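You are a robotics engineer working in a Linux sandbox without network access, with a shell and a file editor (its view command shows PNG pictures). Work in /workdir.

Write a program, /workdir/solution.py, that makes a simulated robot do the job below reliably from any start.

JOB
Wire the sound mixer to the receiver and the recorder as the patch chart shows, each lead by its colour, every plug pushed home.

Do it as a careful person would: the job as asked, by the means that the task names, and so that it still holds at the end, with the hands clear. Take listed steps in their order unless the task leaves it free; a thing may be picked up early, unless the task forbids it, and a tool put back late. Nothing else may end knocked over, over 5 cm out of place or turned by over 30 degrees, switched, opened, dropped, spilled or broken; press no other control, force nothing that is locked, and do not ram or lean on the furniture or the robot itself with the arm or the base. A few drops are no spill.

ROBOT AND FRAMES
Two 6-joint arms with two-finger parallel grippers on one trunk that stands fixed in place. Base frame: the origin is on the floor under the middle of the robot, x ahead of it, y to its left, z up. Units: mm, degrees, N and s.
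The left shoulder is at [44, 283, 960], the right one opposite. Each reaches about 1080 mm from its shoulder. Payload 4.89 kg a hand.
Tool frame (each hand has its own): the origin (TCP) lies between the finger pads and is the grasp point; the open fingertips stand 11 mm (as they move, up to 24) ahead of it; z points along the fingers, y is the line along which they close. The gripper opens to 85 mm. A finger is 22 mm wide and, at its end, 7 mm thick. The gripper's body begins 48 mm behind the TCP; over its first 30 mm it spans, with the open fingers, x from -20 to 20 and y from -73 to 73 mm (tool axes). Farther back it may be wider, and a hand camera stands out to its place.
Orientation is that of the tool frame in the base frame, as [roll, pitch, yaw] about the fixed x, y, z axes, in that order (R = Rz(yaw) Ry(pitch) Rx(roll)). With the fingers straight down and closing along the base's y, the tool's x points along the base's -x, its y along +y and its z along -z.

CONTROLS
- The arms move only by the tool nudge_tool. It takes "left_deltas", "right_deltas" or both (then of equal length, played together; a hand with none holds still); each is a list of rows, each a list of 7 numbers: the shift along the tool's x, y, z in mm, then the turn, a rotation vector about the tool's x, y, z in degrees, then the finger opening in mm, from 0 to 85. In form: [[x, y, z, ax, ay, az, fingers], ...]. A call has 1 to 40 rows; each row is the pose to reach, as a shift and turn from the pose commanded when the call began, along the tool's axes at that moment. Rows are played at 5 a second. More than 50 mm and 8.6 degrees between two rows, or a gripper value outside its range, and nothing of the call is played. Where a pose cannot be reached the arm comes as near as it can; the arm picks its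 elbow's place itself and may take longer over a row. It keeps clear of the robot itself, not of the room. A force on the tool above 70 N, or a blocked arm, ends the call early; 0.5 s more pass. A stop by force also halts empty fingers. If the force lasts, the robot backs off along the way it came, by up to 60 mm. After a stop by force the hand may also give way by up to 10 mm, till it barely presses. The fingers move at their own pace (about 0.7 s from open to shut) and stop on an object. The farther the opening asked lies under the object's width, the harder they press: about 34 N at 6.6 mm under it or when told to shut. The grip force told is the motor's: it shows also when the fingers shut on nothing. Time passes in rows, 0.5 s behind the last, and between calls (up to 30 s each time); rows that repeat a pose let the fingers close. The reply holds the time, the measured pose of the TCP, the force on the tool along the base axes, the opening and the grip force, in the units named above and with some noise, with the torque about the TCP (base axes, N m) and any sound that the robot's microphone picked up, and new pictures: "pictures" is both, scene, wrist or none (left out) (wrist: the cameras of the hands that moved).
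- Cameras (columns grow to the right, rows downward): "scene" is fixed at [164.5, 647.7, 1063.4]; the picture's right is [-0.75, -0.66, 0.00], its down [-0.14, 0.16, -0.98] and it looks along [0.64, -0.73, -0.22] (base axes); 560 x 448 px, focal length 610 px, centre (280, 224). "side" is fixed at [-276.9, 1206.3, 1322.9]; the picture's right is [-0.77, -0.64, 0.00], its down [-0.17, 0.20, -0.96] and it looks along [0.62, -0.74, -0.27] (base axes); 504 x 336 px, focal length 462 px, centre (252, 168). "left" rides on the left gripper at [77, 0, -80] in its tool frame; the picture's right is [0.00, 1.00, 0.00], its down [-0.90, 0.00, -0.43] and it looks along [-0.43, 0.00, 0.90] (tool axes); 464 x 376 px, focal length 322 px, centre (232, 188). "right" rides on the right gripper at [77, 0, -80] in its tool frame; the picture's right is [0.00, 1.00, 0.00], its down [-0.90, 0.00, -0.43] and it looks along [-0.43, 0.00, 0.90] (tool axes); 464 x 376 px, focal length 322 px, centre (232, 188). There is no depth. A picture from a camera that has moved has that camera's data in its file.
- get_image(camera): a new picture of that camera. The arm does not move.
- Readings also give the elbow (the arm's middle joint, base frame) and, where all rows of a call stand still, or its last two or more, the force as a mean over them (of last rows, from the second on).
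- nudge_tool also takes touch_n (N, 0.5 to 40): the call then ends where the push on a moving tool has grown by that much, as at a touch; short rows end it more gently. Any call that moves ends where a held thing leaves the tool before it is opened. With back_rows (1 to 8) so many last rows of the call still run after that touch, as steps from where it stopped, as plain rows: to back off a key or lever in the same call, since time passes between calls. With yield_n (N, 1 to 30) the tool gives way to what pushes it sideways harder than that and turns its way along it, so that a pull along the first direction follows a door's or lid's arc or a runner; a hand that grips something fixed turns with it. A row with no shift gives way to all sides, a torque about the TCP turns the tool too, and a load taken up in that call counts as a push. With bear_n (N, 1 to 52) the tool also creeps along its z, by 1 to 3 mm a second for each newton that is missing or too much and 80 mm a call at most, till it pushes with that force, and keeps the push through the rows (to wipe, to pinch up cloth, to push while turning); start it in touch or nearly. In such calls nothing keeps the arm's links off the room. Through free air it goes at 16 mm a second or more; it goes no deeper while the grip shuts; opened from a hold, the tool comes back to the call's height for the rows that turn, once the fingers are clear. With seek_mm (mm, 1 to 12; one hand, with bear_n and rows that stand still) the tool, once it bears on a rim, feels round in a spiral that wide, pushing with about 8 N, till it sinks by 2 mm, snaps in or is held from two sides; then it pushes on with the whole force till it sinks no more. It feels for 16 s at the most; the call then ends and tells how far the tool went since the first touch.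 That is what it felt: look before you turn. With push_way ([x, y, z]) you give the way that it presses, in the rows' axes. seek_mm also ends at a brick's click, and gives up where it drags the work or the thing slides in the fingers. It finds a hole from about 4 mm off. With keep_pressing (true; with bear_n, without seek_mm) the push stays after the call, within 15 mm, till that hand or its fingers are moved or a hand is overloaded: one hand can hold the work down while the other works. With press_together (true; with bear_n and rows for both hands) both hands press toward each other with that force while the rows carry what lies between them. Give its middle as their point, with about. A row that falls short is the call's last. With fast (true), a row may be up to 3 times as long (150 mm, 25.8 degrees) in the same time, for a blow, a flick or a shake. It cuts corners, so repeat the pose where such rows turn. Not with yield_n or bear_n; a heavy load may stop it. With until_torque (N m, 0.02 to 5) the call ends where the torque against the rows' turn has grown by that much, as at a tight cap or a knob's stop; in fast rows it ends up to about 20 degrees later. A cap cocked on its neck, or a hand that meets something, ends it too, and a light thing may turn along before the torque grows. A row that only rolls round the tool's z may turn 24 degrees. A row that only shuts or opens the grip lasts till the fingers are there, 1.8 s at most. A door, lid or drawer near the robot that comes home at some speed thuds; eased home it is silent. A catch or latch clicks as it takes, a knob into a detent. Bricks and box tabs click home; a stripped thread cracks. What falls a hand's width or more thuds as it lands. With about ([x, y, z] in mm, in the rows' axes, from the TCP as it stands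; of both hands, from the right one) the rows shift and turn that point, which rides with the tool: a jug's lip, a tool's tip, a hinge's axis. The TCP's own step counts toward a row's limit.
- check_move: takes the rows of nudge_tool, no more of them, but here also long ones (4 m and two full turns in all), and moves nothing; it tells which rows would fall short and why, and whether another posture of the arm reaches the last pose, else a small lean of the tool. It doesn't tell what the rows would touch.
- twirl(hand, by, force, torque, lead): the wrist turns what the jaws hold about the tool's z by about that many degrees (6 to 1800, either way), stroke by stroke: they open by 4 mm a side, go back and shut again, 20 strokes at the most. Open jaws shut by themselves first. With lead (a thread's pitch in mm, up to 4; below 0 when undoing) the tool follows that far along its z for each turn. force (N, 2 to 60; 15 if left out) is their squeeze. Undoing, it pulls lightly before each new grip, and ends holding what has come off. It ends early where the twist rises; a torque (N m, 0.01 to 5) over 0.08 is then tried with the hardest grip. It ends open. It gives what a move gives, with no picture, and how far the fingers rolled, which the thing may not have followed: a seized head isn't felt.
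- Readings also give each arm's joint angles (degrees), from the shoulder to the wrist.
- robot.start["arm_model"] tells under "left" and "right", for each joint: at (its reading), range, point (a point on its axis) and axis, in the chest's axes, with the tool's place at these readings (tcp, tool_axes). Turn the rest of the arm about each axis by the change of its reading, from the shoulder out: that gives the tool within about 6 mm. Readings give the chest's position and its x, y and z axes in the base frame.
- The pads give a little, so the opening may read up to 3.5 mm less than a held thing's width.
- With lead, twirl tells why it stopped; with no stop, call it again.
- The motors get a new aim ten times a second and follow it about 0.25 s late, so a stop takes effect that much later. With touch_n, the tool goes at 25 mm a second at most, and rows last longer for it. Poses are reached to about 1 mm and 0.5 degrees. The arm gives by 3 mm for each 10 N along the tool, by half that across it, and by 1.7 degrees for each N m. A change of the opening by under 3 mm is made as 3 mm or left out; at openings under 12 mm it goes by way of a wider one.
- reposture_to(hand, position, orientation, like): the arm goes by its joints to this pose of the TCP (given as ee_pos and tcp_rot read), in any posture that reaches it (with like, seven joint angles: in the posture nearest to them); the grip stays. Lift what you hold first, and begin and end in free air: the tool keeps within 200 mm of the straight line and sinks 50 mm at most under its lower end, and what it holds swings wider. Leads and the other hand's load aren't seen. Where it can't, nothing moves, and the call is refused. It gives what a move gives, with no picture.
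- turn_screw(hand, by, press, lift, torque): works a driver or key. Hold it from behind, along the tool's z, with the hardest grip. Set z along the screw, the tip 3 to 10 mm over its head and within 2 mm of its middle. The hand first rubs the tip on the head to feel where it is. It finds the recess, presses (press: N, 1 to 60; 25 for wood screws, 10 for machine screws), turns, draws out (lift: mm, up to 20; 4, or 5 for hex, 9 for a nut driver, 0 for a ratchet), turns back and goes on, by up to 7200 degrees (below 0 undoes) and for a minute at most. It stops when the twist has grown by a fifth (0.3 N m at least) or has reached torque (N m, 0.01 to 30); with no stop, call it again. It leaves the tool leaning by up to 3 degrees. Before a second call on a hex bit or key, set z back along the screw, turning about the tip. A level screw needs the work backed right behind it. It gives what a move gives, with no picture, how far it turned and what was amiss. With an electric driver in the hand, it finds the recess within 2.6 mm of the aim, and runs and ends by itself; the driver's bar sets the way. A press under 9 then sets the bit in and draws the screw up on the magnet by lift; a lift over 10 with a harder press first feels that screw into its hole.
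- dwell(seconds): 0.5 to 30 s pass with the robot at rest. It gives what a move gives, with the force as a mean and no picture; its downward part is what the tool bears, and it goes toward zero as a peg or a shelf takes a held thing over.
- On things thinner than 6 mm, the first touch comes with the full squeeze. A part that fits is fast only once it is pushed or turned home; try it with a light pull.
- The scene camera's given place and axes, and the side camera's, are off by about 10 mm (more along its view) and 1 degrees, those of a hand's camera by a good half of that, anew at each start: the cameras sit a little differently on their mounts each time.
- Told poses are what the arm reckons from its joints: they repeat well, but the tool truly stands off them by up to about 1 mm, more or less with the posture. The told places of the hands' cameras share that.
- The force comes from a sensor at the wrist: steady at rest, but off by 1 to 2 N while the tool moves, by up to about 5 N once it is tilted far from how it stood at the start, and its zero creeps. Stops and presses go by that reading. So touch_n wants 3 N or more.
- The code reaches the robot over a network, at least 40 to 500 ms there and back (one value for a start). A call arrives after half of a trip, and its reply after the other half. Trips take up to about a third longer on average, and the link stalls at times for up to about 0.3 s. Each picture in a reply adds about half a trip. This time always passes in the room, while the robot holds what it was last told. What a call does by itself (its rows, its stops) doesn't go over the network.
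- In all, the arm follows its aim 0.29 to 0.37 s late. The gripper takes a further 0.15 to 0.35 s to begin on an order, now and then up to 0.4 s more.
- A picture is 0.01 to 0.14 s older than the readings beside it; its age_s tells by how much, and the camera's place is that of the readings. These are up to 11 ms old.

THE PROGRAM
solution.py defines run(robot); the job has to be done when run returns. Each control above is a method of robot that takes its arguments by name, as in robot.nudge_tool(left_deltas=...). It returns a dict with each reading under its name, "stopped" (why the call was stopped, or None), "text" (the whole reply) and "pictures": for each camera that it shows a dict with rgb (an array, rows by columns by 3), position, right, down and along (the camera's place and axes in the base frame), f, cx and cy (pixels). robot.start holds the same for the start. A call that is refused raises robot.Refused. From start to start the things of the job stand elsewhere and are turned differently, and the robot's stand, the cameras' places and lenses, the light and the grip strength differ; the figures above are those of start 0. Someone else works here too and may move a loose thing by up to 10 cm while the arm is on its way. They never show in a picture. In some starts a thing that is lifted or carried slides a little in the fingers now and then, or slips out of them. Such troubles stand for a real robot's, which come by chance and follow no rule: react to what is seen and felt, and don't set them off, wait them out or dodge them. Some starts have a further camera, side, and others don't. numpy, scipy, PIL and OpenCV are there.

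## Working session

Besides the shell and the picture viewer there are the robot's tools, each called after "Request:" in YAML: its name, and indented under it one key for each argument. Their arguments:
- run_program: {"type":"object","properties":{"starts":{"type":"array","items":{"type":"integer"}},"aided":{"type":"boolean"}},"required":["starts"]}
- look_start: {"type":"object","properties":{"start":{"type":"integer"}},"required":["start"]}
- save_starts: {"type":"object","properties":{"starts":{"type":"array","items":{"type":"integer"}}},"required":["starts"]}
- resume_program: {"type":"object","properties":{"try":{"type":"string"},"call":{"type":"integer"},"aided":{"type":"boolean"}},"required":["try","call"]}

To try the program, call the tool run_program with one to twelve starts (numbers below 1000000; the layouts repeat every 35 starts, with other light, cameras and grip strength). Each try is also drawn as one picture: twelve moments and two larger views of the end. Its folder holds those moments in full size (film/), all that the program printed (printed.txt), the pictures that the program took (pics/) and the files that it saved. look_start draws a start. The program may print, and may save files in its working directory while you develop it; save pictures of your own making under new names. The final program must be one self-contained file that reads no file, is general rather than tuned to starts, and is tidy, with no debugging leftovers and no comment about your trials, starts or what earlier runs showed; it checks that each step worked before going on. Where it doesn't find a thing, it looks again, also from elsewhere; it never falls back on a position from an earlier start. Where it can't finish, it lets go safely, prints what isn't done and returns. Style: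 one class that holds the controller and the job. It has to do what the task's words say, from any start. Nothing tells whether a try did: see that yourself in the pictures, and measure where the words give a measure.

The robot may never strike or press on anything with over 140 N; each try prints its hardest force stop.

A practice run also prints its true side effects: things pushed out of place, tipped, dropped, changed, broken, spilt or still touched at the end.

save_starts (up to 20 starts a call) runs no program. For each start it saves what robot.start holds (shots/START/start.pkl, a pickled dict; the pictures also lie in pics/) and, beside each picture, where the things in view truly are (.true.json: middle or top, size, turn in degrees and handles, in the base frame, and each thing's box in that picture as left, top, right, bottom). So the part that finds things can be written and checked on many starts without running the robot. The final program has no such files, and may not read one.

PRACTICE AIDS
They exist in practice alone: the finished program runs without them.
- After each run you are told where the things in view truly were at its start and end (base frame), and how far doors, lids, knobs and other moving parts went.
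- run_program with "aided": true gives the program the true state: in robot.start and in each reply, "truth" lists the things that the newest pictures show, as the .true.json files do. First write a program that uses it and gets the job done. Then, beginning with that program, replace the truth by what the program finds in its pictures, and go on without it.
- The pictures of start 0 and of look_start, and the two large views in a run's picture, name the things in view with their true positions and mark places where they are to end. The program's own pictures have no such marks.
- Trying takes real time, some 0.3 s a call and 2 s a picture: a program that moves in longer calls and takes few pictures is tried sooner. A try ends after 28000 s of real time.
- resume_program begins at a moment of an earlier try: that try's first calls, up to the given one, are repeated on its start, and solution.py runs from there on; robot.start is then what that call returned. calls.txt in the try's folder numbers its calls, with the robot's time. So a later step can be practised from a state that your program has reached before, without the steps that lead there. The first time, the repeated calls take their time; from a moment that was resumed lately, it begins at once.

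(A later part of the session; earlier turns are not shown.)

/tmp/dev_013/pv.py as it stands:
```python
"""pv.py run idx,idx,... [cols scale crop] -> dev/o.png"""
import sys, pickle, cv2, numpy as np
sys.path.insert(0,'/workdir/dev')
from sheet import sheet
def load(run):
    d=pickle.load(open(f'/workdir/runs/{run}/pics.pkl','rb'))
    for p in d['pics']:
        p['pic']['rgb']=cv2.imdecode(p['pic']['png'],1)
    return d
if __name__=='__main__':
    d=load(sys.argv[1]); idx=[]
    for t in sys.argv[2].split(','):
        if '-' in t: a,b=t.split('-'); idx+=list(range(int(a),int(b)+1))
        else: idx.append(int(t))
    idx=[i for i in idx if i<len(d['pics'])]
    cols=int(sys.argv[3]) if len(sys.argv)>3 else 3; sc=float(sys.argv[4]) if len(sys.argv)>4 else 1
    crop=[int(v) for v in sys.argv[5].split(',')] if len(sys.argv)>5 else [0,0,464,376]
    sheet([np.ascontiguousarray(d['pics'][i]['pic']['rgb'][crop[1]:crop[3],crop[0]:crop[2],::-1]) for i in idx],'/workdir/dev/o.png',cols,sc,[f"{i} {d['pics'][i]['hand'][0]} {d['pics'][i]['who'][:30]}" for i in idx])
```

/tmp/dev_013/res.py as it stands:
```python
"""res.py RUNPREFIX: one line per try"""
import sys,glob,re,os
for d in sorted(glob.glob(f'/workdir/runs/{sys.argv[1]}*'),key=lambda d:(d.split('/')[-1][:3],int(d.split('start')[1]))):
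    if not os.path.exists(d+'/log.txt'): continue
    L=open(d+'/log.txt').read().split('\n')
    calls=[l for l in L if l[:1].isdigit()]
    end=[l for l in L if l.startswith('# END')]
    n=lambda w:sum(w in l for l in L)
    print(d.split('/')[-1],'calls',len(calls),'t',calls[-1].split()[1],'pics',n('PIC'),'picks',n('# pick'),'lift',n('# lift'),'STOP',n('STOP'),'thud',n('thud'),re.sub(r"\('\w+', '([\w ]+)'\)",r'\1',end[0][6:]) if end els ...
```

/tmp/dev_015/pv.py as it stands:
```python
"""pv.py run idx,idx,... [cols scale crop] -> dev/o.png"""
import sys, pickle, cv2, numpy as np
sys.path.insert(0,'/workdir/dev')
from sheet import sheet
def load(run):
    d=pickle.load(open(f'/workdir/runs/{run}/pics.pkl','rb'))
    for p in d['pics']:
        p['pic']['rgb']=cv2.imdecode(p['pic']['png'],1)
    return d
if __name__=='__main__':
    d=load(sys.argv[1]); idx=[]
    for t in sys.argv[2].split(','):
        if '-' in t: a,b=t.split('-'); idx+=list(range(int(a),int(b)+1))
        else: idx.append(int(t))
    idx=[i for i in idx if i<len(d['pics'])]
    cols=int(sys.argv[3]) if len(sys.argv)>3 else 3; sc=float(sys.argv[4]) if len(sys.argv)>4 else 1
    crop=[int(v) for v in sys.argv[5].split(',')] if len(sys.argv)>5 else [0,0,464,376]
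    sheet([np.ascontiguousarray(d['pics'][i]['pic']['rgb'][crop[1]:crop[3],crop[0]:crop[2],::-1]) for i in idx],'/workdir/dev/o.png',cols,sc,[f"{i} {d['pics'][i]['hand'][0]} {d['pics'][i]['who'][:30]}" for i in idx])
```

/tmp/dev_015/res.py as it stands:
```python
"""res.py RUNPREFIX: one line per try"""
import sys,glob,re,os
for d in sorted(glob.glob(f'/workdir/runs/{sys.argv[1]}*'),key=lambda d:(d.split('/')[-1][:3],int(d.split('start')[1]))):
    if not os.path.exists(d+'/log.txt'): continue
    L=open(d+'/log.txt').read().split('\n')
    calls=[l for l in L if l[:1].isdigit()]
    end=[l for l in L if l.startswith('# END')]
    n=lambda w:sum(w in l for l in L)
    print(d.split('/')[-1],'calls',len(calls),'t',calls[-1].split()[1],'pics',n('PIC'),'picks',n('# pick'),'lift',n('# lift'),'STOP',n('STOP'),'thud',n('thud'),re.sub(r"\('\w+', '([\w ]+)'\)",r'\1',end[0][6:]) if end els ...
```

Request:
run_program:
  starts: [113,148,191,96,100,137,87,111,101,104,72,80]
  aided: true

```text
start 113: the program ran to its end; ended at 1091 s after 483 calls; force stops 0; side effects: none; picture: runs/016_start113/film.png
truly, at the start (base frame, mm): red jack lead middle [736.0, 33.0, 743.0]; red jack plug middle [723.0, 266.0, 747.0], turned 3.0 degrees; red jack plug middle [745.0, -200.0, 747.0], turned 13.0 degrees; yellow jack lead middle [707.0, 9.0, 745.0]; yellow jack plug middle [691.0, 240.0, 747.0], turned 2.0 degrees; yellow jack plug middle [773.0, -210.0, 747.0], turned -62.0 degrees; green jack lead middle [827.0, 34.0, 745.0]; green jack plug middle [826.0, 267.0, 747.0], turned 0.0 degrees; green jack plug middle [814.0, -198.0, 747.0], turned -179.0 degrees; white jack lead middle [713.0, -110.0, 744.0]; white jack plug middle [773.0,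 114.0, 747.0], turned -30.0 degrees; white jack plug middle [683.0, -341.0, 747.0], turned -4.0 degrees; blue jack lead middle [810.0, -137.0, 744.0]; blue jack plug middle [805.0, 95.0, 747.0], turned -38.0 degrees; blue jack plug middle [810.0, -369.0, 747.0], turned 0.0 degrees; microphone receiver middle [920.0, 210.0, 780.0], turned -90.0 degrees
truly, at the end (base frame, mm): red jack lead middle [743.0, 134.0, 761.0]; red jack plug middle [856.0, 259.0, 780.0], turned -88.0 degrees; red jack plug middle [856.0, 16.0, 780.0], turned -123.0 degrees; yellow jack lead middle [744.0, 84.0, 760.0]; yellow jack plug middle [856.0, 210.0, 780.0], turned -89.0 degrees; yellow jack plug middle [856.0, -34.0, 780.0], turned 94.0 degrees; green jack lead middle [729.0, 107.0, 762.0]; green jack plug middle [856.0, 160.0, 780.0], turned -90.0 degrees; green jack plug middle [856.0, 66.0, 780.0], turned -91.0 degrees; white jack lead middle [732.0, -166.0, 761.0]; white jack plug middle [856.0, -84.0, 780.0], turned -77.0 degrees; white jack plug middle [856.0, -240.0, 780.0], turned -152.0 degrees; blue jack lead middle [734.0, -226.0, 760.0]; blue jack plug middle [856.0, -134.0, 780.0], turned 87.0 degrees; blue jack plug middle [856.0, -300.0, 780.0], turned -124.0 degrees

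start 148: the program ran to its end; ended at 1183 s after 488 calls; force stops 0; side effects: none; picture: runs/016_start148/film.png
truly, at the start (base frame, mm): red jack lead middle [736.0, 33.0, 743.0]; red jack plug middle [723.0, 266.0, 747.0], turned 3.0 degrees; red jack plug middle [745.0, -200.0, 747.0], turned 13.0 degrees; yellow jack lead middle [707.0, 9.0, 745.0]; yellow jack plug middle [691.0, 240.0, 747.0], turned 2.0 degrees; yellow jack plug middle [773.0, -210.0, 747.0], turned -62.0 degrees; green jack lead middle [827.0, 34.0, 745.0]; green jack plug middle [826.0, 267.0, 747.0], turned 0.0 degrees; green jack plug middle [814.0, -198.0, 747.0], turned -179.0 degrees; white jack lead middle [713.0, -110.0, 744.0]; white jack plug middle [773.0, 114.0, 747.0], turned -30.0 degrees; white jack plug middle [683.0, -341.0, 747.0], turned -4.0 degrees; blue jack lead middle [810.0, -137.0, 744.0]; blue jack plug middle [805.0, 95.0, 747.0], turned -38.0 degrees; blue jack plug middle [810.0, -369.0, 747.0], turned 0.0 degrees
truly, at the end (base frame, mm): red jack lead middle [743.0, 135.0, 760.0]; red jack plug middle [856.0, 260.0, 780.0], turned -66.0 degrees; red jack plug middle [856.0, 16.0, 780.0], turned 121.0 degrees; yellow jack lead middle [744.0, 84.0, 759.0]; yellow jack plug middle [856.0, 209.0, 780.0], turned -70.0 degrees; yellow jack plug middle [856.0, -34.0, 780.0], turned 92.0 degrees; green jack lead middle [729.0, 108.0, 762.0]; green jack plug middle [856.0, 160.0, 780.0], turned -90.0 degrees; green jack plug middle [856.0, 66.0, 780.0], turned -91.0 degrees; white jack lead middle [732.0, -167.0, 760.0]; white jack plug middle [856.0, -84.0, 780.0], turned -49.0 degrees; white jack plug middle [856.0, -240.0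, 780.0], turned -132.0 degrees; blue jack lead middle [734.0, -229.0, 759.0]; blue jack plug middle [856.0, -134.0, 780.0], turned 88.0 degrees; blue jack plug middle [856.0, -300.0, 780.0], turned -126.0 degrees

start 191: the program ran to its end; ended at 1045 s after 470 calls; force stops 0; side effects: none; picture: runs/016_start191/film.png
truly, at the start (base frame, mm): red jack lead middle [699.0, 69.0, 743.0]; red jack plug middle [711.0, 302.0, 747.0], turned -2.0 degrees; red jack plug middle [688.0, -163.0, 747.0], turned -2.0 degrees; yellow jack lead middle [645.0, 92.0, 743.0]; yellow jack plug middle [665.0, 324.0, 747.0], turned -2.0 degrees; yellow jack plug middle [590.0, -133.0, 747.0], turned -179.0 degrees; green jack lead middle [757.0, 74.0, 743.0]; green jack plug middle [754.0, 307.0, 747.0], turned 4.0 degrees; green jack plug middle [731.0, -157.0, 747.0], turned -13.0 degrees; white jack lead middle [660.0, -51.0, 743.0]; white jack plug middle [687.0, 180.0, 747.0], turned -6.0 degrees; white jack plug middle [633.0, -283.0, 747.0], turned -6.0 degrees; blue jack lead middle [777.0, -109.0, 744.0]; blue jack plug middle [745.0, 122.0, 747.0], turned -78.0 degrees; blue jack plug middle [806.0, -340.0, 747.0], turned 6.0 degrees; sound recorder middle [862.0, -214.0, 780.0], turned -88.0 degrees
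truly, at the end (base frame, mm): red jack lead middle [694.0, 184.0, 759.0]; red jack plug middle [806.0, 309.0, 780.0], turned 25.0 degrees; red jack plug middle [806.0, 67.0, 780.0], turned 95.0 degrees; yellow jack lead middle [693.0, 134.0, 761.0]; yellow jack plug middle [806.0, 260.0, 780.0], turned -89.0 degrees; yellow jack plug middle [806.0, 17.0, 780.0], turned -102.0 degrees; green jack lead middle [679.0, 157.0, 762.0]; green jack plug middle [806.0, 210.0, 780.0], turned -89.0 degrees; green jack plug middle [806.0, 117.0, 780.0], turned 91.0 degrees; white jack lead middle [682.0, -113.0, 760.0]; white jack plug middle [806.0, -33.0, 780.0], turned 89.0 degrees; white jack plug middle [806.0, -184.0, 780.0], turned 152.0 degrees; blue jack lead middle [684.0, -174.0, 759.0]; blue jack plug middle [806.0, -83.0, 780.0], turned 90.0 degrees; blue jack plug middle [806.0, -244.0, 780.0], turned -173.0 degrees; battery box middle [680.0, -845.0, 754.0], turned -98.0 degrees

start 96: the program ran to its end; ended at 1148 s after 504 calls; force stops 0; side effects: none; picture: runs/016_start96/film.png
truly, at the start (base frame, mm): red jack lead middle [732.0, 159.0, 745.0]; red jack plug middle [708.0, 389.0, 747.0], turned 2.0 degrees; red jack plug middle [800.0, -61.0, 747.0], turned -54.0 degrees; yellow jack lead middle [648.0, 149.0, 743.0]; yellow jack plug middle [648.0, 382.0, 747.0], turned -1.0 degrees; yellow jack plug middle [654.0, -84.0, 747.0], turned 3.0 degrees; green jack lead middle [774.0, 110.0, 743.0]; green jack plug middle [774.0, 343.0, 747.0], turned 0.0 degrees; green jack plug middle [774.0, -123.0, 747.0], turned -1.0 degrees; white jack lead middle [626.0, 65.0, 743.0]; white jack plug middle [620.0, 298.0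, 747.0], turned 2.0 degrees; white jack plug middle [637.0, -167.0, 747.0], turned 5.0 degrees; blue jack lead middle [721.0, 13.0, 743.0]; blue jack plug middle [736.0, 245.0, 747.0], turned -2.0 degrees; blue jack plug middle [707.0, -220.0, 747.0], turned -1.0 degrees; microphone receiver middle [864.0, 304.0, 780.0], turned -94.0 degrees
truly, at the end (base frame, mm): red jack lead middle [695.0, 227.0, 758.0]; red jack plug middle [806.0, 354.0, 780.0], turned -74.0 degrees; red jack plug middle [806.0, 110.0, 780.0], turned 91.0 degrees; yellow jack lead middle [694.0, 178.0, 761.0]; yellow jack plug middle [806.0, 304.0, 780.0], turned -58.0 degrees; yellow jack plug middle [806.0, 60.0, 780.0], turned 109.0 degrees; green jack lead middle [680.0, 199.0, 761.0]; green jack plug middle [806.0, 254.0, 780.0], turned -88.0 degrees; green jack plug middle [806.0, 159.0, 780.0], turned 91.0 degrees; white jack lead middle [684.0, -79.0, 761.0]; white jack plug middle [806.0, 10.0, 780.0], turned -67.0 degrees; white jack plug middle [806.0, -161.0, 780.0], turned -96.0 degrees; blue jack lead middle [684.0, -134.0, 760.0]; blue jack plug middle [806.0, -41.0, 780.0], turned 77.0 degrees; blue jack plug middle [806.0, -221.0, 780.0], turned -93.0 degrees; battery box middle [680.0, -795.0, 754.0], turned -98.0 degrees

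start 100: the program ran to its end; ended at 983 s after 438 calls; force stops 0; side effects: none; picture: runs/016_start100/film.png
truly, at the start (base frame, mm): red jack lead middle [763.0, 59.0, 743.0]; red jack plug middle [767.0, 292.0, 747.0], turned 0.0 degrees; red jack plug middle [759.0, -174.0, 747.0], turned -1.0 degrees; yellow jack lead middle [674.0, 60.0, 743.0]; yellow jack plug middle [675.0, 293.0, 747.0], turned 0.0 degrees; yellow jack plug middle [673.0, -173.0, 747.0], turned 0.0 degrees; green jack lead middle [808.0, 66.0, 744.0]; green jack plug middle [805.0, 299.0, 747.0], turned 1.0 degrees; green jack plug middle [821.0, -166.0, 747.0], turned -86.0 degrees; white jack lead middle [726.0, -46.0, 743.0]; white jack plug middle [724.0, 187.0, 747.0], turned 1.0 degrees; white jack plug middle [728.0, -279.0, 747.0], turned 1.0 degrees; blue jack lead middle [811.0, -116.0, 744.0]; blue jack plug middle [784.0, 115.0, 747.0], turned -78.0 degrees; blue jack plug middle [837.0, -347.0, 747.0], turned 9.0 degrees; sound recorder middle [909.0, -220.0, 780.0], turned -88.0 degrees
truly, at the end (base frame, mm): red jack lead middle [745.0, 181.0, 759.0]; red jack plug middle [856.0, 310.0, 780.0], turned -70.0 degrees; red jack plug middle [856.0, 60.0, 780.0], turned 98.0 degrees; yellow jack lead middle [745.0, 131.0, 761.0]; yellow jack plug middle [856.0, 260.0, 780.0], turned -89.0 degrees; yellow jack plug middle [856.0, 10.0, 780.0], turned 106.0 degrees; green jack lead middle [730.0, 154.0, 762.0]; green jack plug middle [856.0, 210.0, 780.0], turned 74.0 degrees; green jack plug middle [856.0, 110.0, 780.0], turned 91.0 degrees; white jack lead middle [732.0, -120.0, 760.0]; white jack plug middle [856.0, -40.0, 780.0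], turned 27.0 degrees; white jack plug middle [856.0, -190.0, 780.0], turned 97.0 degrees; blue jack lead middle [733.0, -180.0, 760.0]; blue jack plug middle [856.0, -90.0, 780.0], turned -89.0 degrees; blue jack plug middle [856.0, -250.0, 780.0], turned -91.0 degrees

start 137: the program ran to its end; ended at 1145 s after 458 calls; force stops 0; side effects: none; picture: runs/016_start137/film.png
truly, at the start (base frame, mm): red jack lead middle [769.0, 132.0, 743.0]; red jack plug middle [783.0, 365.0, 747.0], turned -1.0 degrees; red jack plug middle [755.0, -100.0, 747.0], turned -3.0 degrees; yellow jack lead middle [677.0, 131.0, 743.0]; yellow jack plug middle [670.0, 364.0, 747.0], turned 2.0 degrees; yellow jack plug middle [683.0, -102.0, 747.0], turned 2.0 degrees; green jack lead middle [829.0, 142.0, 745.0]; green jack plug middle [822.0, 375.0, 747.0], turned -5.0 degrees; green jack plug middle [840.0, -91.0, 747.0], turned -175.0 degrees; white jack lead middle [711.0, 52.0, 743.0]; white jack plug middle [710.0, 285.0, 747.0], turned 1.0 degrees; white jack plug middle [713.0, -181.0, 747.0], turned 1.0 degrees; blue jack lead middle [826.0, 4.0, 745.0]; blue jack plug middle [787.0, 230.0, 747.0], turned 17.0 degrees; blue jack plug middle [802.0, -225.0, 747.0], turned 167.0 degrees
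truly, at the end (base frame, mm): red jack lead middle [745.0, 230.0, 759.0]; red jack plug middle [856.0, 360.0, 780.0], turned -77.0 degrees; red jack plug middle [856.0, 110.0, 780.0], turned 102.0 degrees; yellow jack lead middle [745.0, 182.0, 761.0]; yellow jack plug middle [856.0, 310.0, 780.0], turned -68.0 degrees; yellow jack plug middle [856.0, 60.0, 780.0], turned 106.0 degrees; green jack lead middle [730.0, 205.0, 762.0]; green jack plug middle [856.0, 260.0, 780.0], turned 53.0 degrees; green jack plug middle [856.0, 160.0, 780.0], turned 91.0 degrees; white jack lead middle [732.0, -73.0, 761.0]; white jack plug middle [856.0, 10.0, 780.0], turned 17.0 degrees; white jack plug middle [856.0, -150.0, 780.0], turned 173.0 degrees; blue jack lead middle [733.0, -130.0, 760.0]; blue jack plug middle [856.0, -40.0, 780.0], turned -89.0 degrees; blue jack plug middle [856.0, -210.0, 780.0], turned -91.0 degrees; battery box middle [730.0, -795.0, 754.0], turned -98.0 degrees

start 87: the program ran to its end; ended at 1107 s after 443 calls; force stops 0; side effects: none; picture: runs/016_start87/film.png
truly, at the start (base frame, mm): red jack lead middle [704.0, 92.0, 744.0]; red jack plug middle [677.0, 320.0, 747.0], turned 15.0 degrees; red jack plug middle [707.0, -139.0, 747.0], turned -132.0 degrees; yellow jack lead middle [639.0, -41.0, 743.0]; yellow jack plug middle [641.0, 192.0, 747.0], turned 0.0 degrees; yellow jack plug middle [636.0, -274.0, 747.0], turned 0.0 degrees; green jack lead middle [759.0, 81.0, 743.0]; green jack plug middle [748.0, 314.0, 747.0], turned 3.0 degrees; green jack plug middle [767.0, -152.0, 747.0], turned 3.0 degrees; white jack lead middle [690.0, -44.0, 744.0]; white jack plug middle [674.0, 187.0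, 747.0], turned -50.0 degrees; white jack plug middle [696.0, -276.0, 747.0], turned 2.0 degrees; blue jack lead middle [747.0, -24.0, 743.0]; blue jack plug middle [741.0, 209.0, 747.0], turned 2.0 degrees; blue jack plug middle [755.0, -257.0, 747.0], turned 3.0 degrees; sound recorder middle [866.0, -226.0, 780.0], turned -93.0 degrees
truly, at the end (base frame, mm): red jack lead middle [695.0, 179.0, 759.0]; red jack plug middle [806.0, 310.0, 780.0], turned -89.0 degrees; red jack plug middle [806.0, 60.0, 780.0], turned 139.0 degrees; yellow jack lead middle [695.0, 130.0, 761.0]; yellow jack plug middle [806.0, 260.0, 780.0], turned -88.0 degrees; yellow jack plug middle [806.0, 10.0, 780.0], turned 101.0 degrees; green jack lead middle [680.0, 153.0, 761.0]; green jack plug middle [806.0, 210.0, 780.0], turned 87.0 degrees; green jack plug middle [806.0, 110.0, 780.0], turned 91.0 degrees; white jack lead middle [682.0, -120.0, 761.0]; white jack plug middle [806.0, -40.0, 780.0], turned 42.0 degrees; white jack plug middle [805.0, -195.0, 780.0], turned -158.0 degrees; blue jack lead middle [682.0, -178.0, 760.0]; blue jack plug middle [806.0, -90.0, 780.0], turned 64.0 degrees; blue jack plug middle [804.0, -255.0, 780.0], turned -97.0 degrees; battery box middle [680.0, -845.0, 754.0], turned -98.0 degrees

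start 111: the program ran to its end; ended at 1242 s after 571 calls; force stops 0; side effects: none; picture: runs/016_start111/film.png
truly, at the start (base frame, mm): red jack lead middle [760.0, -43.0, 743.0]; red jack plug middle [760.0, 190.0, 747.0], turned 1.0 degrees; red jack plug middle [759.0, -276.0, 747.0], turned 5.0 degrees; yellow jack lead middle [696.0, 6.0, 743.0]; yellow jack plug middle [697.0, 239.0, 747.0], turned 0.0 degrees; yellow jack plug middle [696.0, -227.0, 747.0], turned 0.0 degrees; green jack lead middle [791.0, -7.0, 744.0]; green jack plug middle [802.0, 224.0, 747.0], turned 2.0 degrees; green jack plug middle [723.0, -226.0, 747.0], turned 146.0 degrees; white jack lead middle [712.0, -206.0, 743.0]; white jack plug middle [722.0, 27.0, 747.0], turned 9.0 degrees; white jack plug middle [701.0, -439.0, 747.0], turned -2.0 degrees; blue jack lead middle [776.0, -169.0, 747.0]; blue jack plug middle [679.0, 39.0, 747.0], turned 30.0 degrees; blue jack plug middle [808.0, -396.0, 747.0], turned 177.0 degrees; sound recorder middle [910.0, -343.0, 780.0], turned -93.0 degrees
truly, at the end (base frame, mm): red jack lead middle [764.0, 80.0, 761.0]; red jack plug middle [844.0, 184.0, 747.0], turned -165.0 degrees; red jack plug middle [856.0, -41.0, 780.0], turned 92.0 degrees; yellow jack lead middle [743.0, 32.0, 764.0]; yellow jack plug middle [852.0, 168.0, 780.0], turned -86.0 degrees; yellow jack plug middle [856.0, -90.0, 780.0], turned -101.0 degrees; green jack lead middle [734.0, 74.0, 756.0]; green jack plug middle [854.0, 118.0, 780.0], turned -87.0 degrees; green jack plug middle [856.0, 9.0, 780.0], turned -91.0 degrees; white jack lead middle [733.0, -228.0, 760.0]; white jack plug middle [856.0, -140.0,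 780.0], turned -4.0 degrees; white jack plug middle [855.0, -310.0, 780.0], turned 111.0 degrees; blue jack lead middle [734.0, -282.0, 761.0]; blue jack plug middle [854.0, -370.0, 780.0], turned -91.0 degrees; blue jack plug middle [856.0, -191.0, 780.0], turned -90.0 degrees
Not done: the red plug is not known to be home in HOST of the receiver.

start 101: the program ran to its end; ended at 62 s after 36 calls; force stops 0; side effects: none; picture: runs/016_start101/film.png
truly, at the start (base frame, mm): red jack lead middle [762.0, 89.0, 743.0]; red jack plug middle [769.0, 322.0, 747.0], turned -1.0 degrees; red jack plug middle [755.0, -143.0, 747.0], turned 12.0 degrees; yellow jack lead middle [735.0, 53.0, 745.0]; yellow jack plug middle [722.0, 285.0, 747.0], turned -4.0 degrees; yellow jack plug middle [795.0, -170.0, 747.0], turned -68.0 degrees; green jack lead middle [817.0, 16.0, 743.0]; green jack plug middle [810.0, 249.0, 747.0], turned 2.0 degrees; green jack plug middle [819.0, -217.0, 747.0], turned 0.0 degrees; white jack lead middle [689.0, -112.0, 743.0]; white jack plug middle [674.0, 120.0, 747.0], turned 4.0 degrees; white jack plug middle [706.0, -345.0, 747.0], turned 4.0 degrees; blue jack lead middle [775.0, -135.0, 746.0]; blue jack plug middle [786.0, 97.0, 747.0], turned -10.0 degrees; blue jack plug middle [800.0, -367.0, 747.0], turned -168.0 degrees; sound recorder middle [914.0, -263.0, 780.0], turned -88.0 degrees
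truly, at the end (base frame, mm): red jack lead middle [762.0, 89.0, 743.0]; red jack plug middle [769.0, 322.0, 747.0], turned -1.0 degrees; red jack plug middle [755.0, -143.0, 747.0], turned 12.0 degrees; yellow jack lead middle [735.0, 53.0, 745.0]; yellow jack plug middle [722.0, 285.0, 747.0], turned -4.0 degrees; yellow jack plug middle [795.0, -170.0, 747.0], turned -68.0 degrees; green jack lead middle [817.0, 16.0, 743.0]; green jack plug middle [810.0, 249.0, 747.0], turned 2.0 degrees; green jack plug middle [819.0, -217.0, 747.0], turned 0.0 degrees; white jack lead middle [689.0, -112.0, 743.0]; white jack plug middle [674.0, 120.0, 747.0], turned 4.0 degrees; white jack plug middle [706.0, -345.0, 747.0], turned 4.0 degrees; blue jack lead middle [775.0, -135.0, 746.0]; blue jack plug middle [786.0, 97.0, 747.0], turned -10.0 degrees; blue jack plug middle [800.0, -367.0, 747.0], turned -168.0 degrees
Stopped: the mixer could not be seen well.
Not done: the red plug is not known to be home in IN 2 of the mixer.
Not done: the red plug is not known to be home in HOST of the receiver.
Not done: the yellow plug is not known to be home in IN 3 of the mixer.
Not done: the yellow plug is not known to be home in GUEST of the receiver.
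Not done: the green plug is not known to be home in IN 1 of the mixer.
Not done: the green plug is not known to be home in BOOM of the receiver.
Not done: the white plug is not known to be home in OUT L of the mixer.
Not done: the white plug is not known to be home in LEFT of the recorder.
Not done: the blue plug is not known to be home in OUT R of the mixer.
Not done: the blue plug is not known to be home in RIGHT of the recorder.

start 104: the program ran to its end; ended at 877 s after 420 calls; force stops 0; side effects: none; picture: runs/016_start104/film.png
truly, at the start (base frame, mm): red jack lead middle [708.0, 64.0, 744.0]; red jack plug middle [717.0, 296.0, 747.0], turned -1.0 degrees; red jack plug middle [654.0, -161.0, 747.0], turned 160.0 degrees; yellow jack lead middle [649.0, 88.0, 743.0]; yellow jack plug middle [673.0, 319.0, 747.0], turned -5.0 degrees; yellow jack plug middle [625.0, -144.0, 747.0], turned -5.0 degrees; green jack lead middle [771.0, 42.0, 743.0]; green jack plug middle [770.0, 275.0, 747.0], turned 1.0 degrees; green jack plug middle [772.0, -191.0, 747.0], turned 1.0 degrees; white jack lead middle [674.0, -99.0, 743.0]; white jack plug middle [689.0, 133.0, 747.0], turned -3.0 degrees; white jack plug middle [660.0, -332.0, 747.0], turned -3.0 degrees; blue jack lead middle [727.0, -88.0, 743.0]; blue jack plug middle [743.0, 144.0, 747.0], turned -4.0 degrees; blue jack plug middle [710.0, -320.0, 747.0], turned -4.0 degrees; sound recorder middle [865.0, -215.0, 780.0], turned -90.0 degrees
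truly, at the end (base frame, mm): red jack lead middle [692.0, 181.0, 760.0]; red jack plug middle [806.0, 303.0, 780.0], turned -89.0 degrees; red jack plug middle [806.0, 68.0, 780.0], turned -91.0 degrees; yellow jack lead middle [692.0, 131.0, 761.0]; yellow jack plug middle [806.0, 253.0, 780.0], turned -41.0 degrees; yellow jack plug middle [806.0, 18.0, 780.0], turned 117.0 degrees; green jack lead middle [680.0, 153.0, 761.0]; green jack plug middle [806.0, 204.0, 780.0], turned -78.0 degrees; green jack plug middle [806.0, 118.0, 780.0], turned 94.0 degrees; white jack lead middle [682.0, -112.0, 760.0]; white jack plug middle [806.0, -32.0, 780.0], turned 74.0 degrees; white jack plug middle [806.0, -185.0, 780.0], turned 115.0 degrees; blue jack lead middle [683.0, -172.0, 760.0]; blue jack plug middle [806.0, -82.0, 780.0], turned 84.0 degrees; blue jack plug middle [806.0, -244.0, 780.0], turned -104.0 degrees; battery box middle [680.0, -845.0, 754.0], turned -98.0 degrees

start 72: the program ran to its end; ended at 953 s after 452 calls; force stops 0; side effects: none; picture: runs/016_start72/film.png
truly, at the start (base frame, mm): red jack lead middle [700.0, 74.0, 744.0]; red jack plug middle [678.0, 306.0, 747.0], turned 6.0 degrees; red jack plug middle [740.0, -155.0, 747.0], turned -72.0 degrees; yellow jack lead middle [629.0, 70.0, 743.0]; yellow jack plug middle [625.0, 303.0, 747.0], turned 2.0 degrees; yellow jack plug middle [634.0, -163.0, 747.0], turned 2.0 degrees; green jack lead middle [763.0, 74.0, 743.0]; green jack plug middle [772.0, 307.0, 747.0], turned -2.0 degrees; green jack plug middle [755.0, -159.0, 747.0], turned 1.0 degrees; white jack lead middle [660.0, -31.0, 743.0]; white jack plug middle [669.0, 202.0,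 747.0], turned -2.0 degrees; white jack plug middle [651.0, -264.0, 747.0], turned -2.0 degrees; blue jack lead middle [720.0, -51.0, 743.0]; blue jack plug middle [734.0, 181.0, 747.0], turned -3.0 degrees; blue jack plug middle [706.0, -284.0, 747.0], turned -1.0 degrees; sound recorder middle [868.0, -237.0, 780.0], turned -89.0 degrees
truly, at the end (base frame, mm): red jack lead middle [696.0, 179.0, 758.0]; red jack plug middle [806.0, 310.0, 780.0], turned -8.0 degrees; red jack plug middle [806.0, 60.0, 780.0], turned 91.0 degrees; yellow jack lead middle [694.0, 131.0, 765.0]; yellow jack plug middle [806.0, 260.0, 780.0], turned -74.0 degrees; yellow jack plug middle [806.0, 10.0, 780.0], turned 103.0 degrees; green jack lead middle [692.0, 189.0, 758.0]; green jack plug middle [806.0, 210.0, 780.0], turned 68.0 degrees; green jack plug middle [806.0, 110.0, 780.0], turned 100.0 degrees; white jack lead middle [683.0, -128.0, 761.0]; white jack plug middle [806.0, -40.0, 780.0], turned -69.0 degrees; white jack plug middle [806.0, -206.0, 780.0], turned -91.0 degrees; blue jack lead middle [684.0, -181.0, 760.0]; blue jack plug middle [806.0, -90.0, 780.0], turned 71.0 degrees; blue jack plug middle [806.0, -266.0, 780.0], turned -165.0 degrees; battery box middle [680.0, -845.0, 754.0], turned -98.0 degrees

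start 80: the program ran to its end; ended at 917 s after 428 calls; force stops 0; side effects: none; picture: runs/016_start80/film.png
truly, at the start (base frame, mm): red jack lead middle [776.0, 22.0, 743.0]; red jack plug middle [785.0, 255.0, 747.0], turned -1.0 degrees; red jack plug middle [767.0, -211.0, 747.0], turned -2.0 degrees; yellow jack lead middle [685.0, -48.0, 743.0]; yellow jack plug middle [688.0, 185.0, 747.0], turned 0.0 degrees; yellow jack plug middle [681.0, -281.0, 747.0], turned 0.0 degrees; green jack lead middle [825.0, -25.0, 743.0]; green jack plug middle [823.0, 208.0, 747.0], turned -1.0 degrees; green jack plug middle [850.0, -256.0, 747.0], turned 8.0 degrees; white jack lead middle [738.0, -215.0, 743.0]; white jack plug middle [724.0, 18.0, 747.0], turned 4.0 degrees; white jack plug middle [752.0, -448.0, 747.0], turned 4.0 degrees; blue jack lead middle [795.0, -143.0, 744.0]; blue jack plug middle [762.0, 87.0, 747.0], turned -77.0 degrees; blue jack plug middle [817.0, -375.0, 747.0], turned 5.0 degrees; microphone receiver middle [920.0, 160.0, 780.0], turned -90.0 degrees
truly, at the end (base frame, mm): red jack lead middle [745.0, 80.0, 759.0]; red jack plug middle [856.0, 210.0, 780.0], turned -61.0 degrees; red jack plug middle [856.0, -40.0, 780.0], turned 92.0 degrees; yellow jack lead middle [745.0, 31.0, 761.0]; yellow jack plug middle [856.0, 160.0, 780.0], turned -13.0 degrees; yellow jack plug middle [856.0, -90.0, 780.0], turned 93.0 degrees; green jack lead middle [729.0, 57.0, 762.0]; green jack plug middle [856.0, 110.0, 780.0], turned 55.0 degrees; green jack plug middle [856.0, 10.0, 780.0], turned 91.0 degrees; white jack lead middle [732.0, -228.0, 761.0]; white jack plug middle [856.0, -140.0, 780.0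], turned -81.0 degrees; white jack plug middle [854.0, -309.0, 780.0], turned 122.0 degrees; blue jack lead middle [732.0, -279.0, 760.0]; blue jack plug middle [856.0, -190.0, 780.0], turned -78.0 degrees; blue jack plug middle [852.0, -369.0, 780.0], turned -100.0 degrees
```

```bash
cd /workdir && python dev/res.py 016; grep -c '^# again' runs/016*/log.txt; python dev/lg.py 016_start101 1 40 | cut -c1-220 | grep -v ' travel'; python dev/pv.py 016_start101 0-15 4
```

```text
016_start72 calls 452 t 953.0 pics 94 picks 17 lift 0 STOP 1 thud 0 filled 10 tries {IN 1: 2} real 674
016_start80 calls 428 t 916.5 pics 86 picks 16 lift 0 STOP 0 thud 0 filled 10 tries {} real 626
016_start87 calls 443 t 1107.1 pics 92 picks 16 lift 0 STOP 0 thud 0 filled 10 tries {} real 764
016_start96 calls 504 t 1148.0 pics 98 picks 18 lift 0 STOP 0 thud 0 filled 10 tries {} real 833
016_start100 calls 438 t 982.6 pics 92 picks 16 lift 0 STOP 0 thud 0 filled 10 tries {} real 688
016_start101 calls 36 t 61.8 pics 16 picks 0 lift 0 STOP 0 thud 0 filled 0 tries {} real 37
016_start104 calls 420 t 876.6 pics 85 picks 16 lift 0 STOP 0 thud 0 filled 10 tries {} real 640
016_start111 calls 571 t 1241.8 pics 117 picks 19 lift 1 STOP 0 thud 0 filled 9 tries {HOST: 9, IN 1: 2, OUT R: 3} real 884
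016_start113 calls 483 t 1090.7 pics 99 picks 18 lift 0 STOP 0 thud 0 filled 10 tries {} real 839
016_start137 calls 458 t 1144.6 pics 94 picks 17 lift 0 STOP 0 thud 0 filled 10 tries {LEFT: 2} real 777
016_start148 calls 488 t 1182.6 pics 101 picks 18 lift 0 STOP 0 thud 0 filled 10 tries {} real 830
016_start191 calls 470 t 1044.5 pics 97 picks 17 lift 0 STOP 0 thud 0 filled 10 tries {} real 720
runs/016_start100/log.txt:1
runs/016_start101/log.txt:0
runs/016_start104/log.txt:1
runs/016_start111/log.txt:1
runs/016_start113/log.txt:3
runs/016_start137/log.txt:1
runs/016_start148/log.txt:3
runs/016_start191/log.txt:1
runs/016_start72/log.txt:1
runs/016_start80/log.txt:1
runs/016_start87/log.txt:1
runs/016_start96/log.txt:2
1 3.2 l park<travel [482.2 574.2 1049.5 20 -0.1 -0.2] F [0.2 0.4 0.2] w 85.0 
3 6.1 r view<search_box<find_boxes [675.6 -38 946.3 10.5 -0.2 35.2] F [-0.1 -1.5 1 ] w 85.0 PIC0 
5 8.8 r view<search_box<find_boxes [650.8 100 947.9 10.9 0.2 34.7] F [0.1 -1.7 0.9] w 85.0 PIC1 
7 12.1 r view<search_box<find_boxes [702.3 -175 947.6 10.5 -0.1 35.1] F [-0.2 -0.8 1.2] w 85.0 PIC2 
8 15.5 r park<travel [481.6 -573.5 1050.5 -20 0.2 0.2] F [0 0.2 -0.3] w 85.0 
10 19.4 l view<search_box<find_boxes [679.6 204 948.5 2.8 0.1 35 ] F [-0.7 0.1 1.1] w 85.0 PIC3 
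11 22.5 l park<travel [483.1 574.3 1048.4 20 -0.6 0.4] F [0.2 -0.2 0.5] w 85.0 
13 26.2 r view<search_box<find_boxes [699.5 -282 946.3 2.4 0.2 34.7] F [-0.1 -1.1 1.1] w 85.0 PIC4 
15 28.5 r calibrate<look<learn_labels [703.5 -215.5 966.7 2.3 -0.3 30.2] F [0.1 -1.2 0.7] w 85.0 PIC5 
17 31.2 r calibrate<look<learn_labels [785.9 -255.1 909.4 32.3 0 30.2] F [0 -1.6 0.7] w 85.0 PIC6 
19 34.5 r calibrate<look<learn_labels [787.2 -248.3 877.5 2.3 19.8 34.7] F [0.1 -1.7 1.2] w 85.0 PIC7 
21 37.6 r calibrate<look<learn_labels [836.5 -210.9 904.5 1.9 0.2 10.1] F [-0.2 -0.3 0 ] w 85.0 PIC8 
23 40.7 r calibrate<look<learn_labels [784.3 -176.7 878.1 2.2 -20.3 35.1] F [0.1 -0.7 1.2] w 85.0 PIC9 
25 44.0 r calibrate<look<learn_labels [782 -170.2 909.4 -27.6 0.3 29.8] F [0.1 -0.1 0.4] w 85.0 PIC10 
27 47.1 r calibrate<look<learn_labels [714.3 -214.8 895.3 2.2 -0.2 45.1] F [0.2 -0.9 1.5] w 85.0 PIC11 
 calibration right 35 [2.1 -0.8 9 -0.3 0.1 0.4 779.7 855.2 -36 1.6 853.5 -264.4 1.7] [0.2 0.2 0.3]
29 50.1 r view<look<learn_labels [747.8 -44.7 916.6 2.6 0.1 39.8] F [-0.1 -1.3 0.9] w 85.0 PIC12 
31 52.7 r view<look<learn_labels [720.7 -67.9 936.7 1.4 10 39.9] F [0.4 -1.3 0.8] w 85.0 PIC13 
33 55.3 r view<look<learn_labels [719.4 -13.4 936.9 1.7 -9.8 40.2] F [-0.3 -1.4 1.2] w 85.0 PIC14 
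35 57.8 r view<look<learn_labels [678.4 -41.9 967.6 1.7 -0.5 40.1] F [-0.2 -1.2 0.8] w 85.0 PIC15 
36 61.8 r park [482.2 -573.2 1048.7 -20.2 0.4 -0.1] F [0.2 0.2 -0.6] w 85.0 
 END filled 0 tries {} real 37
```

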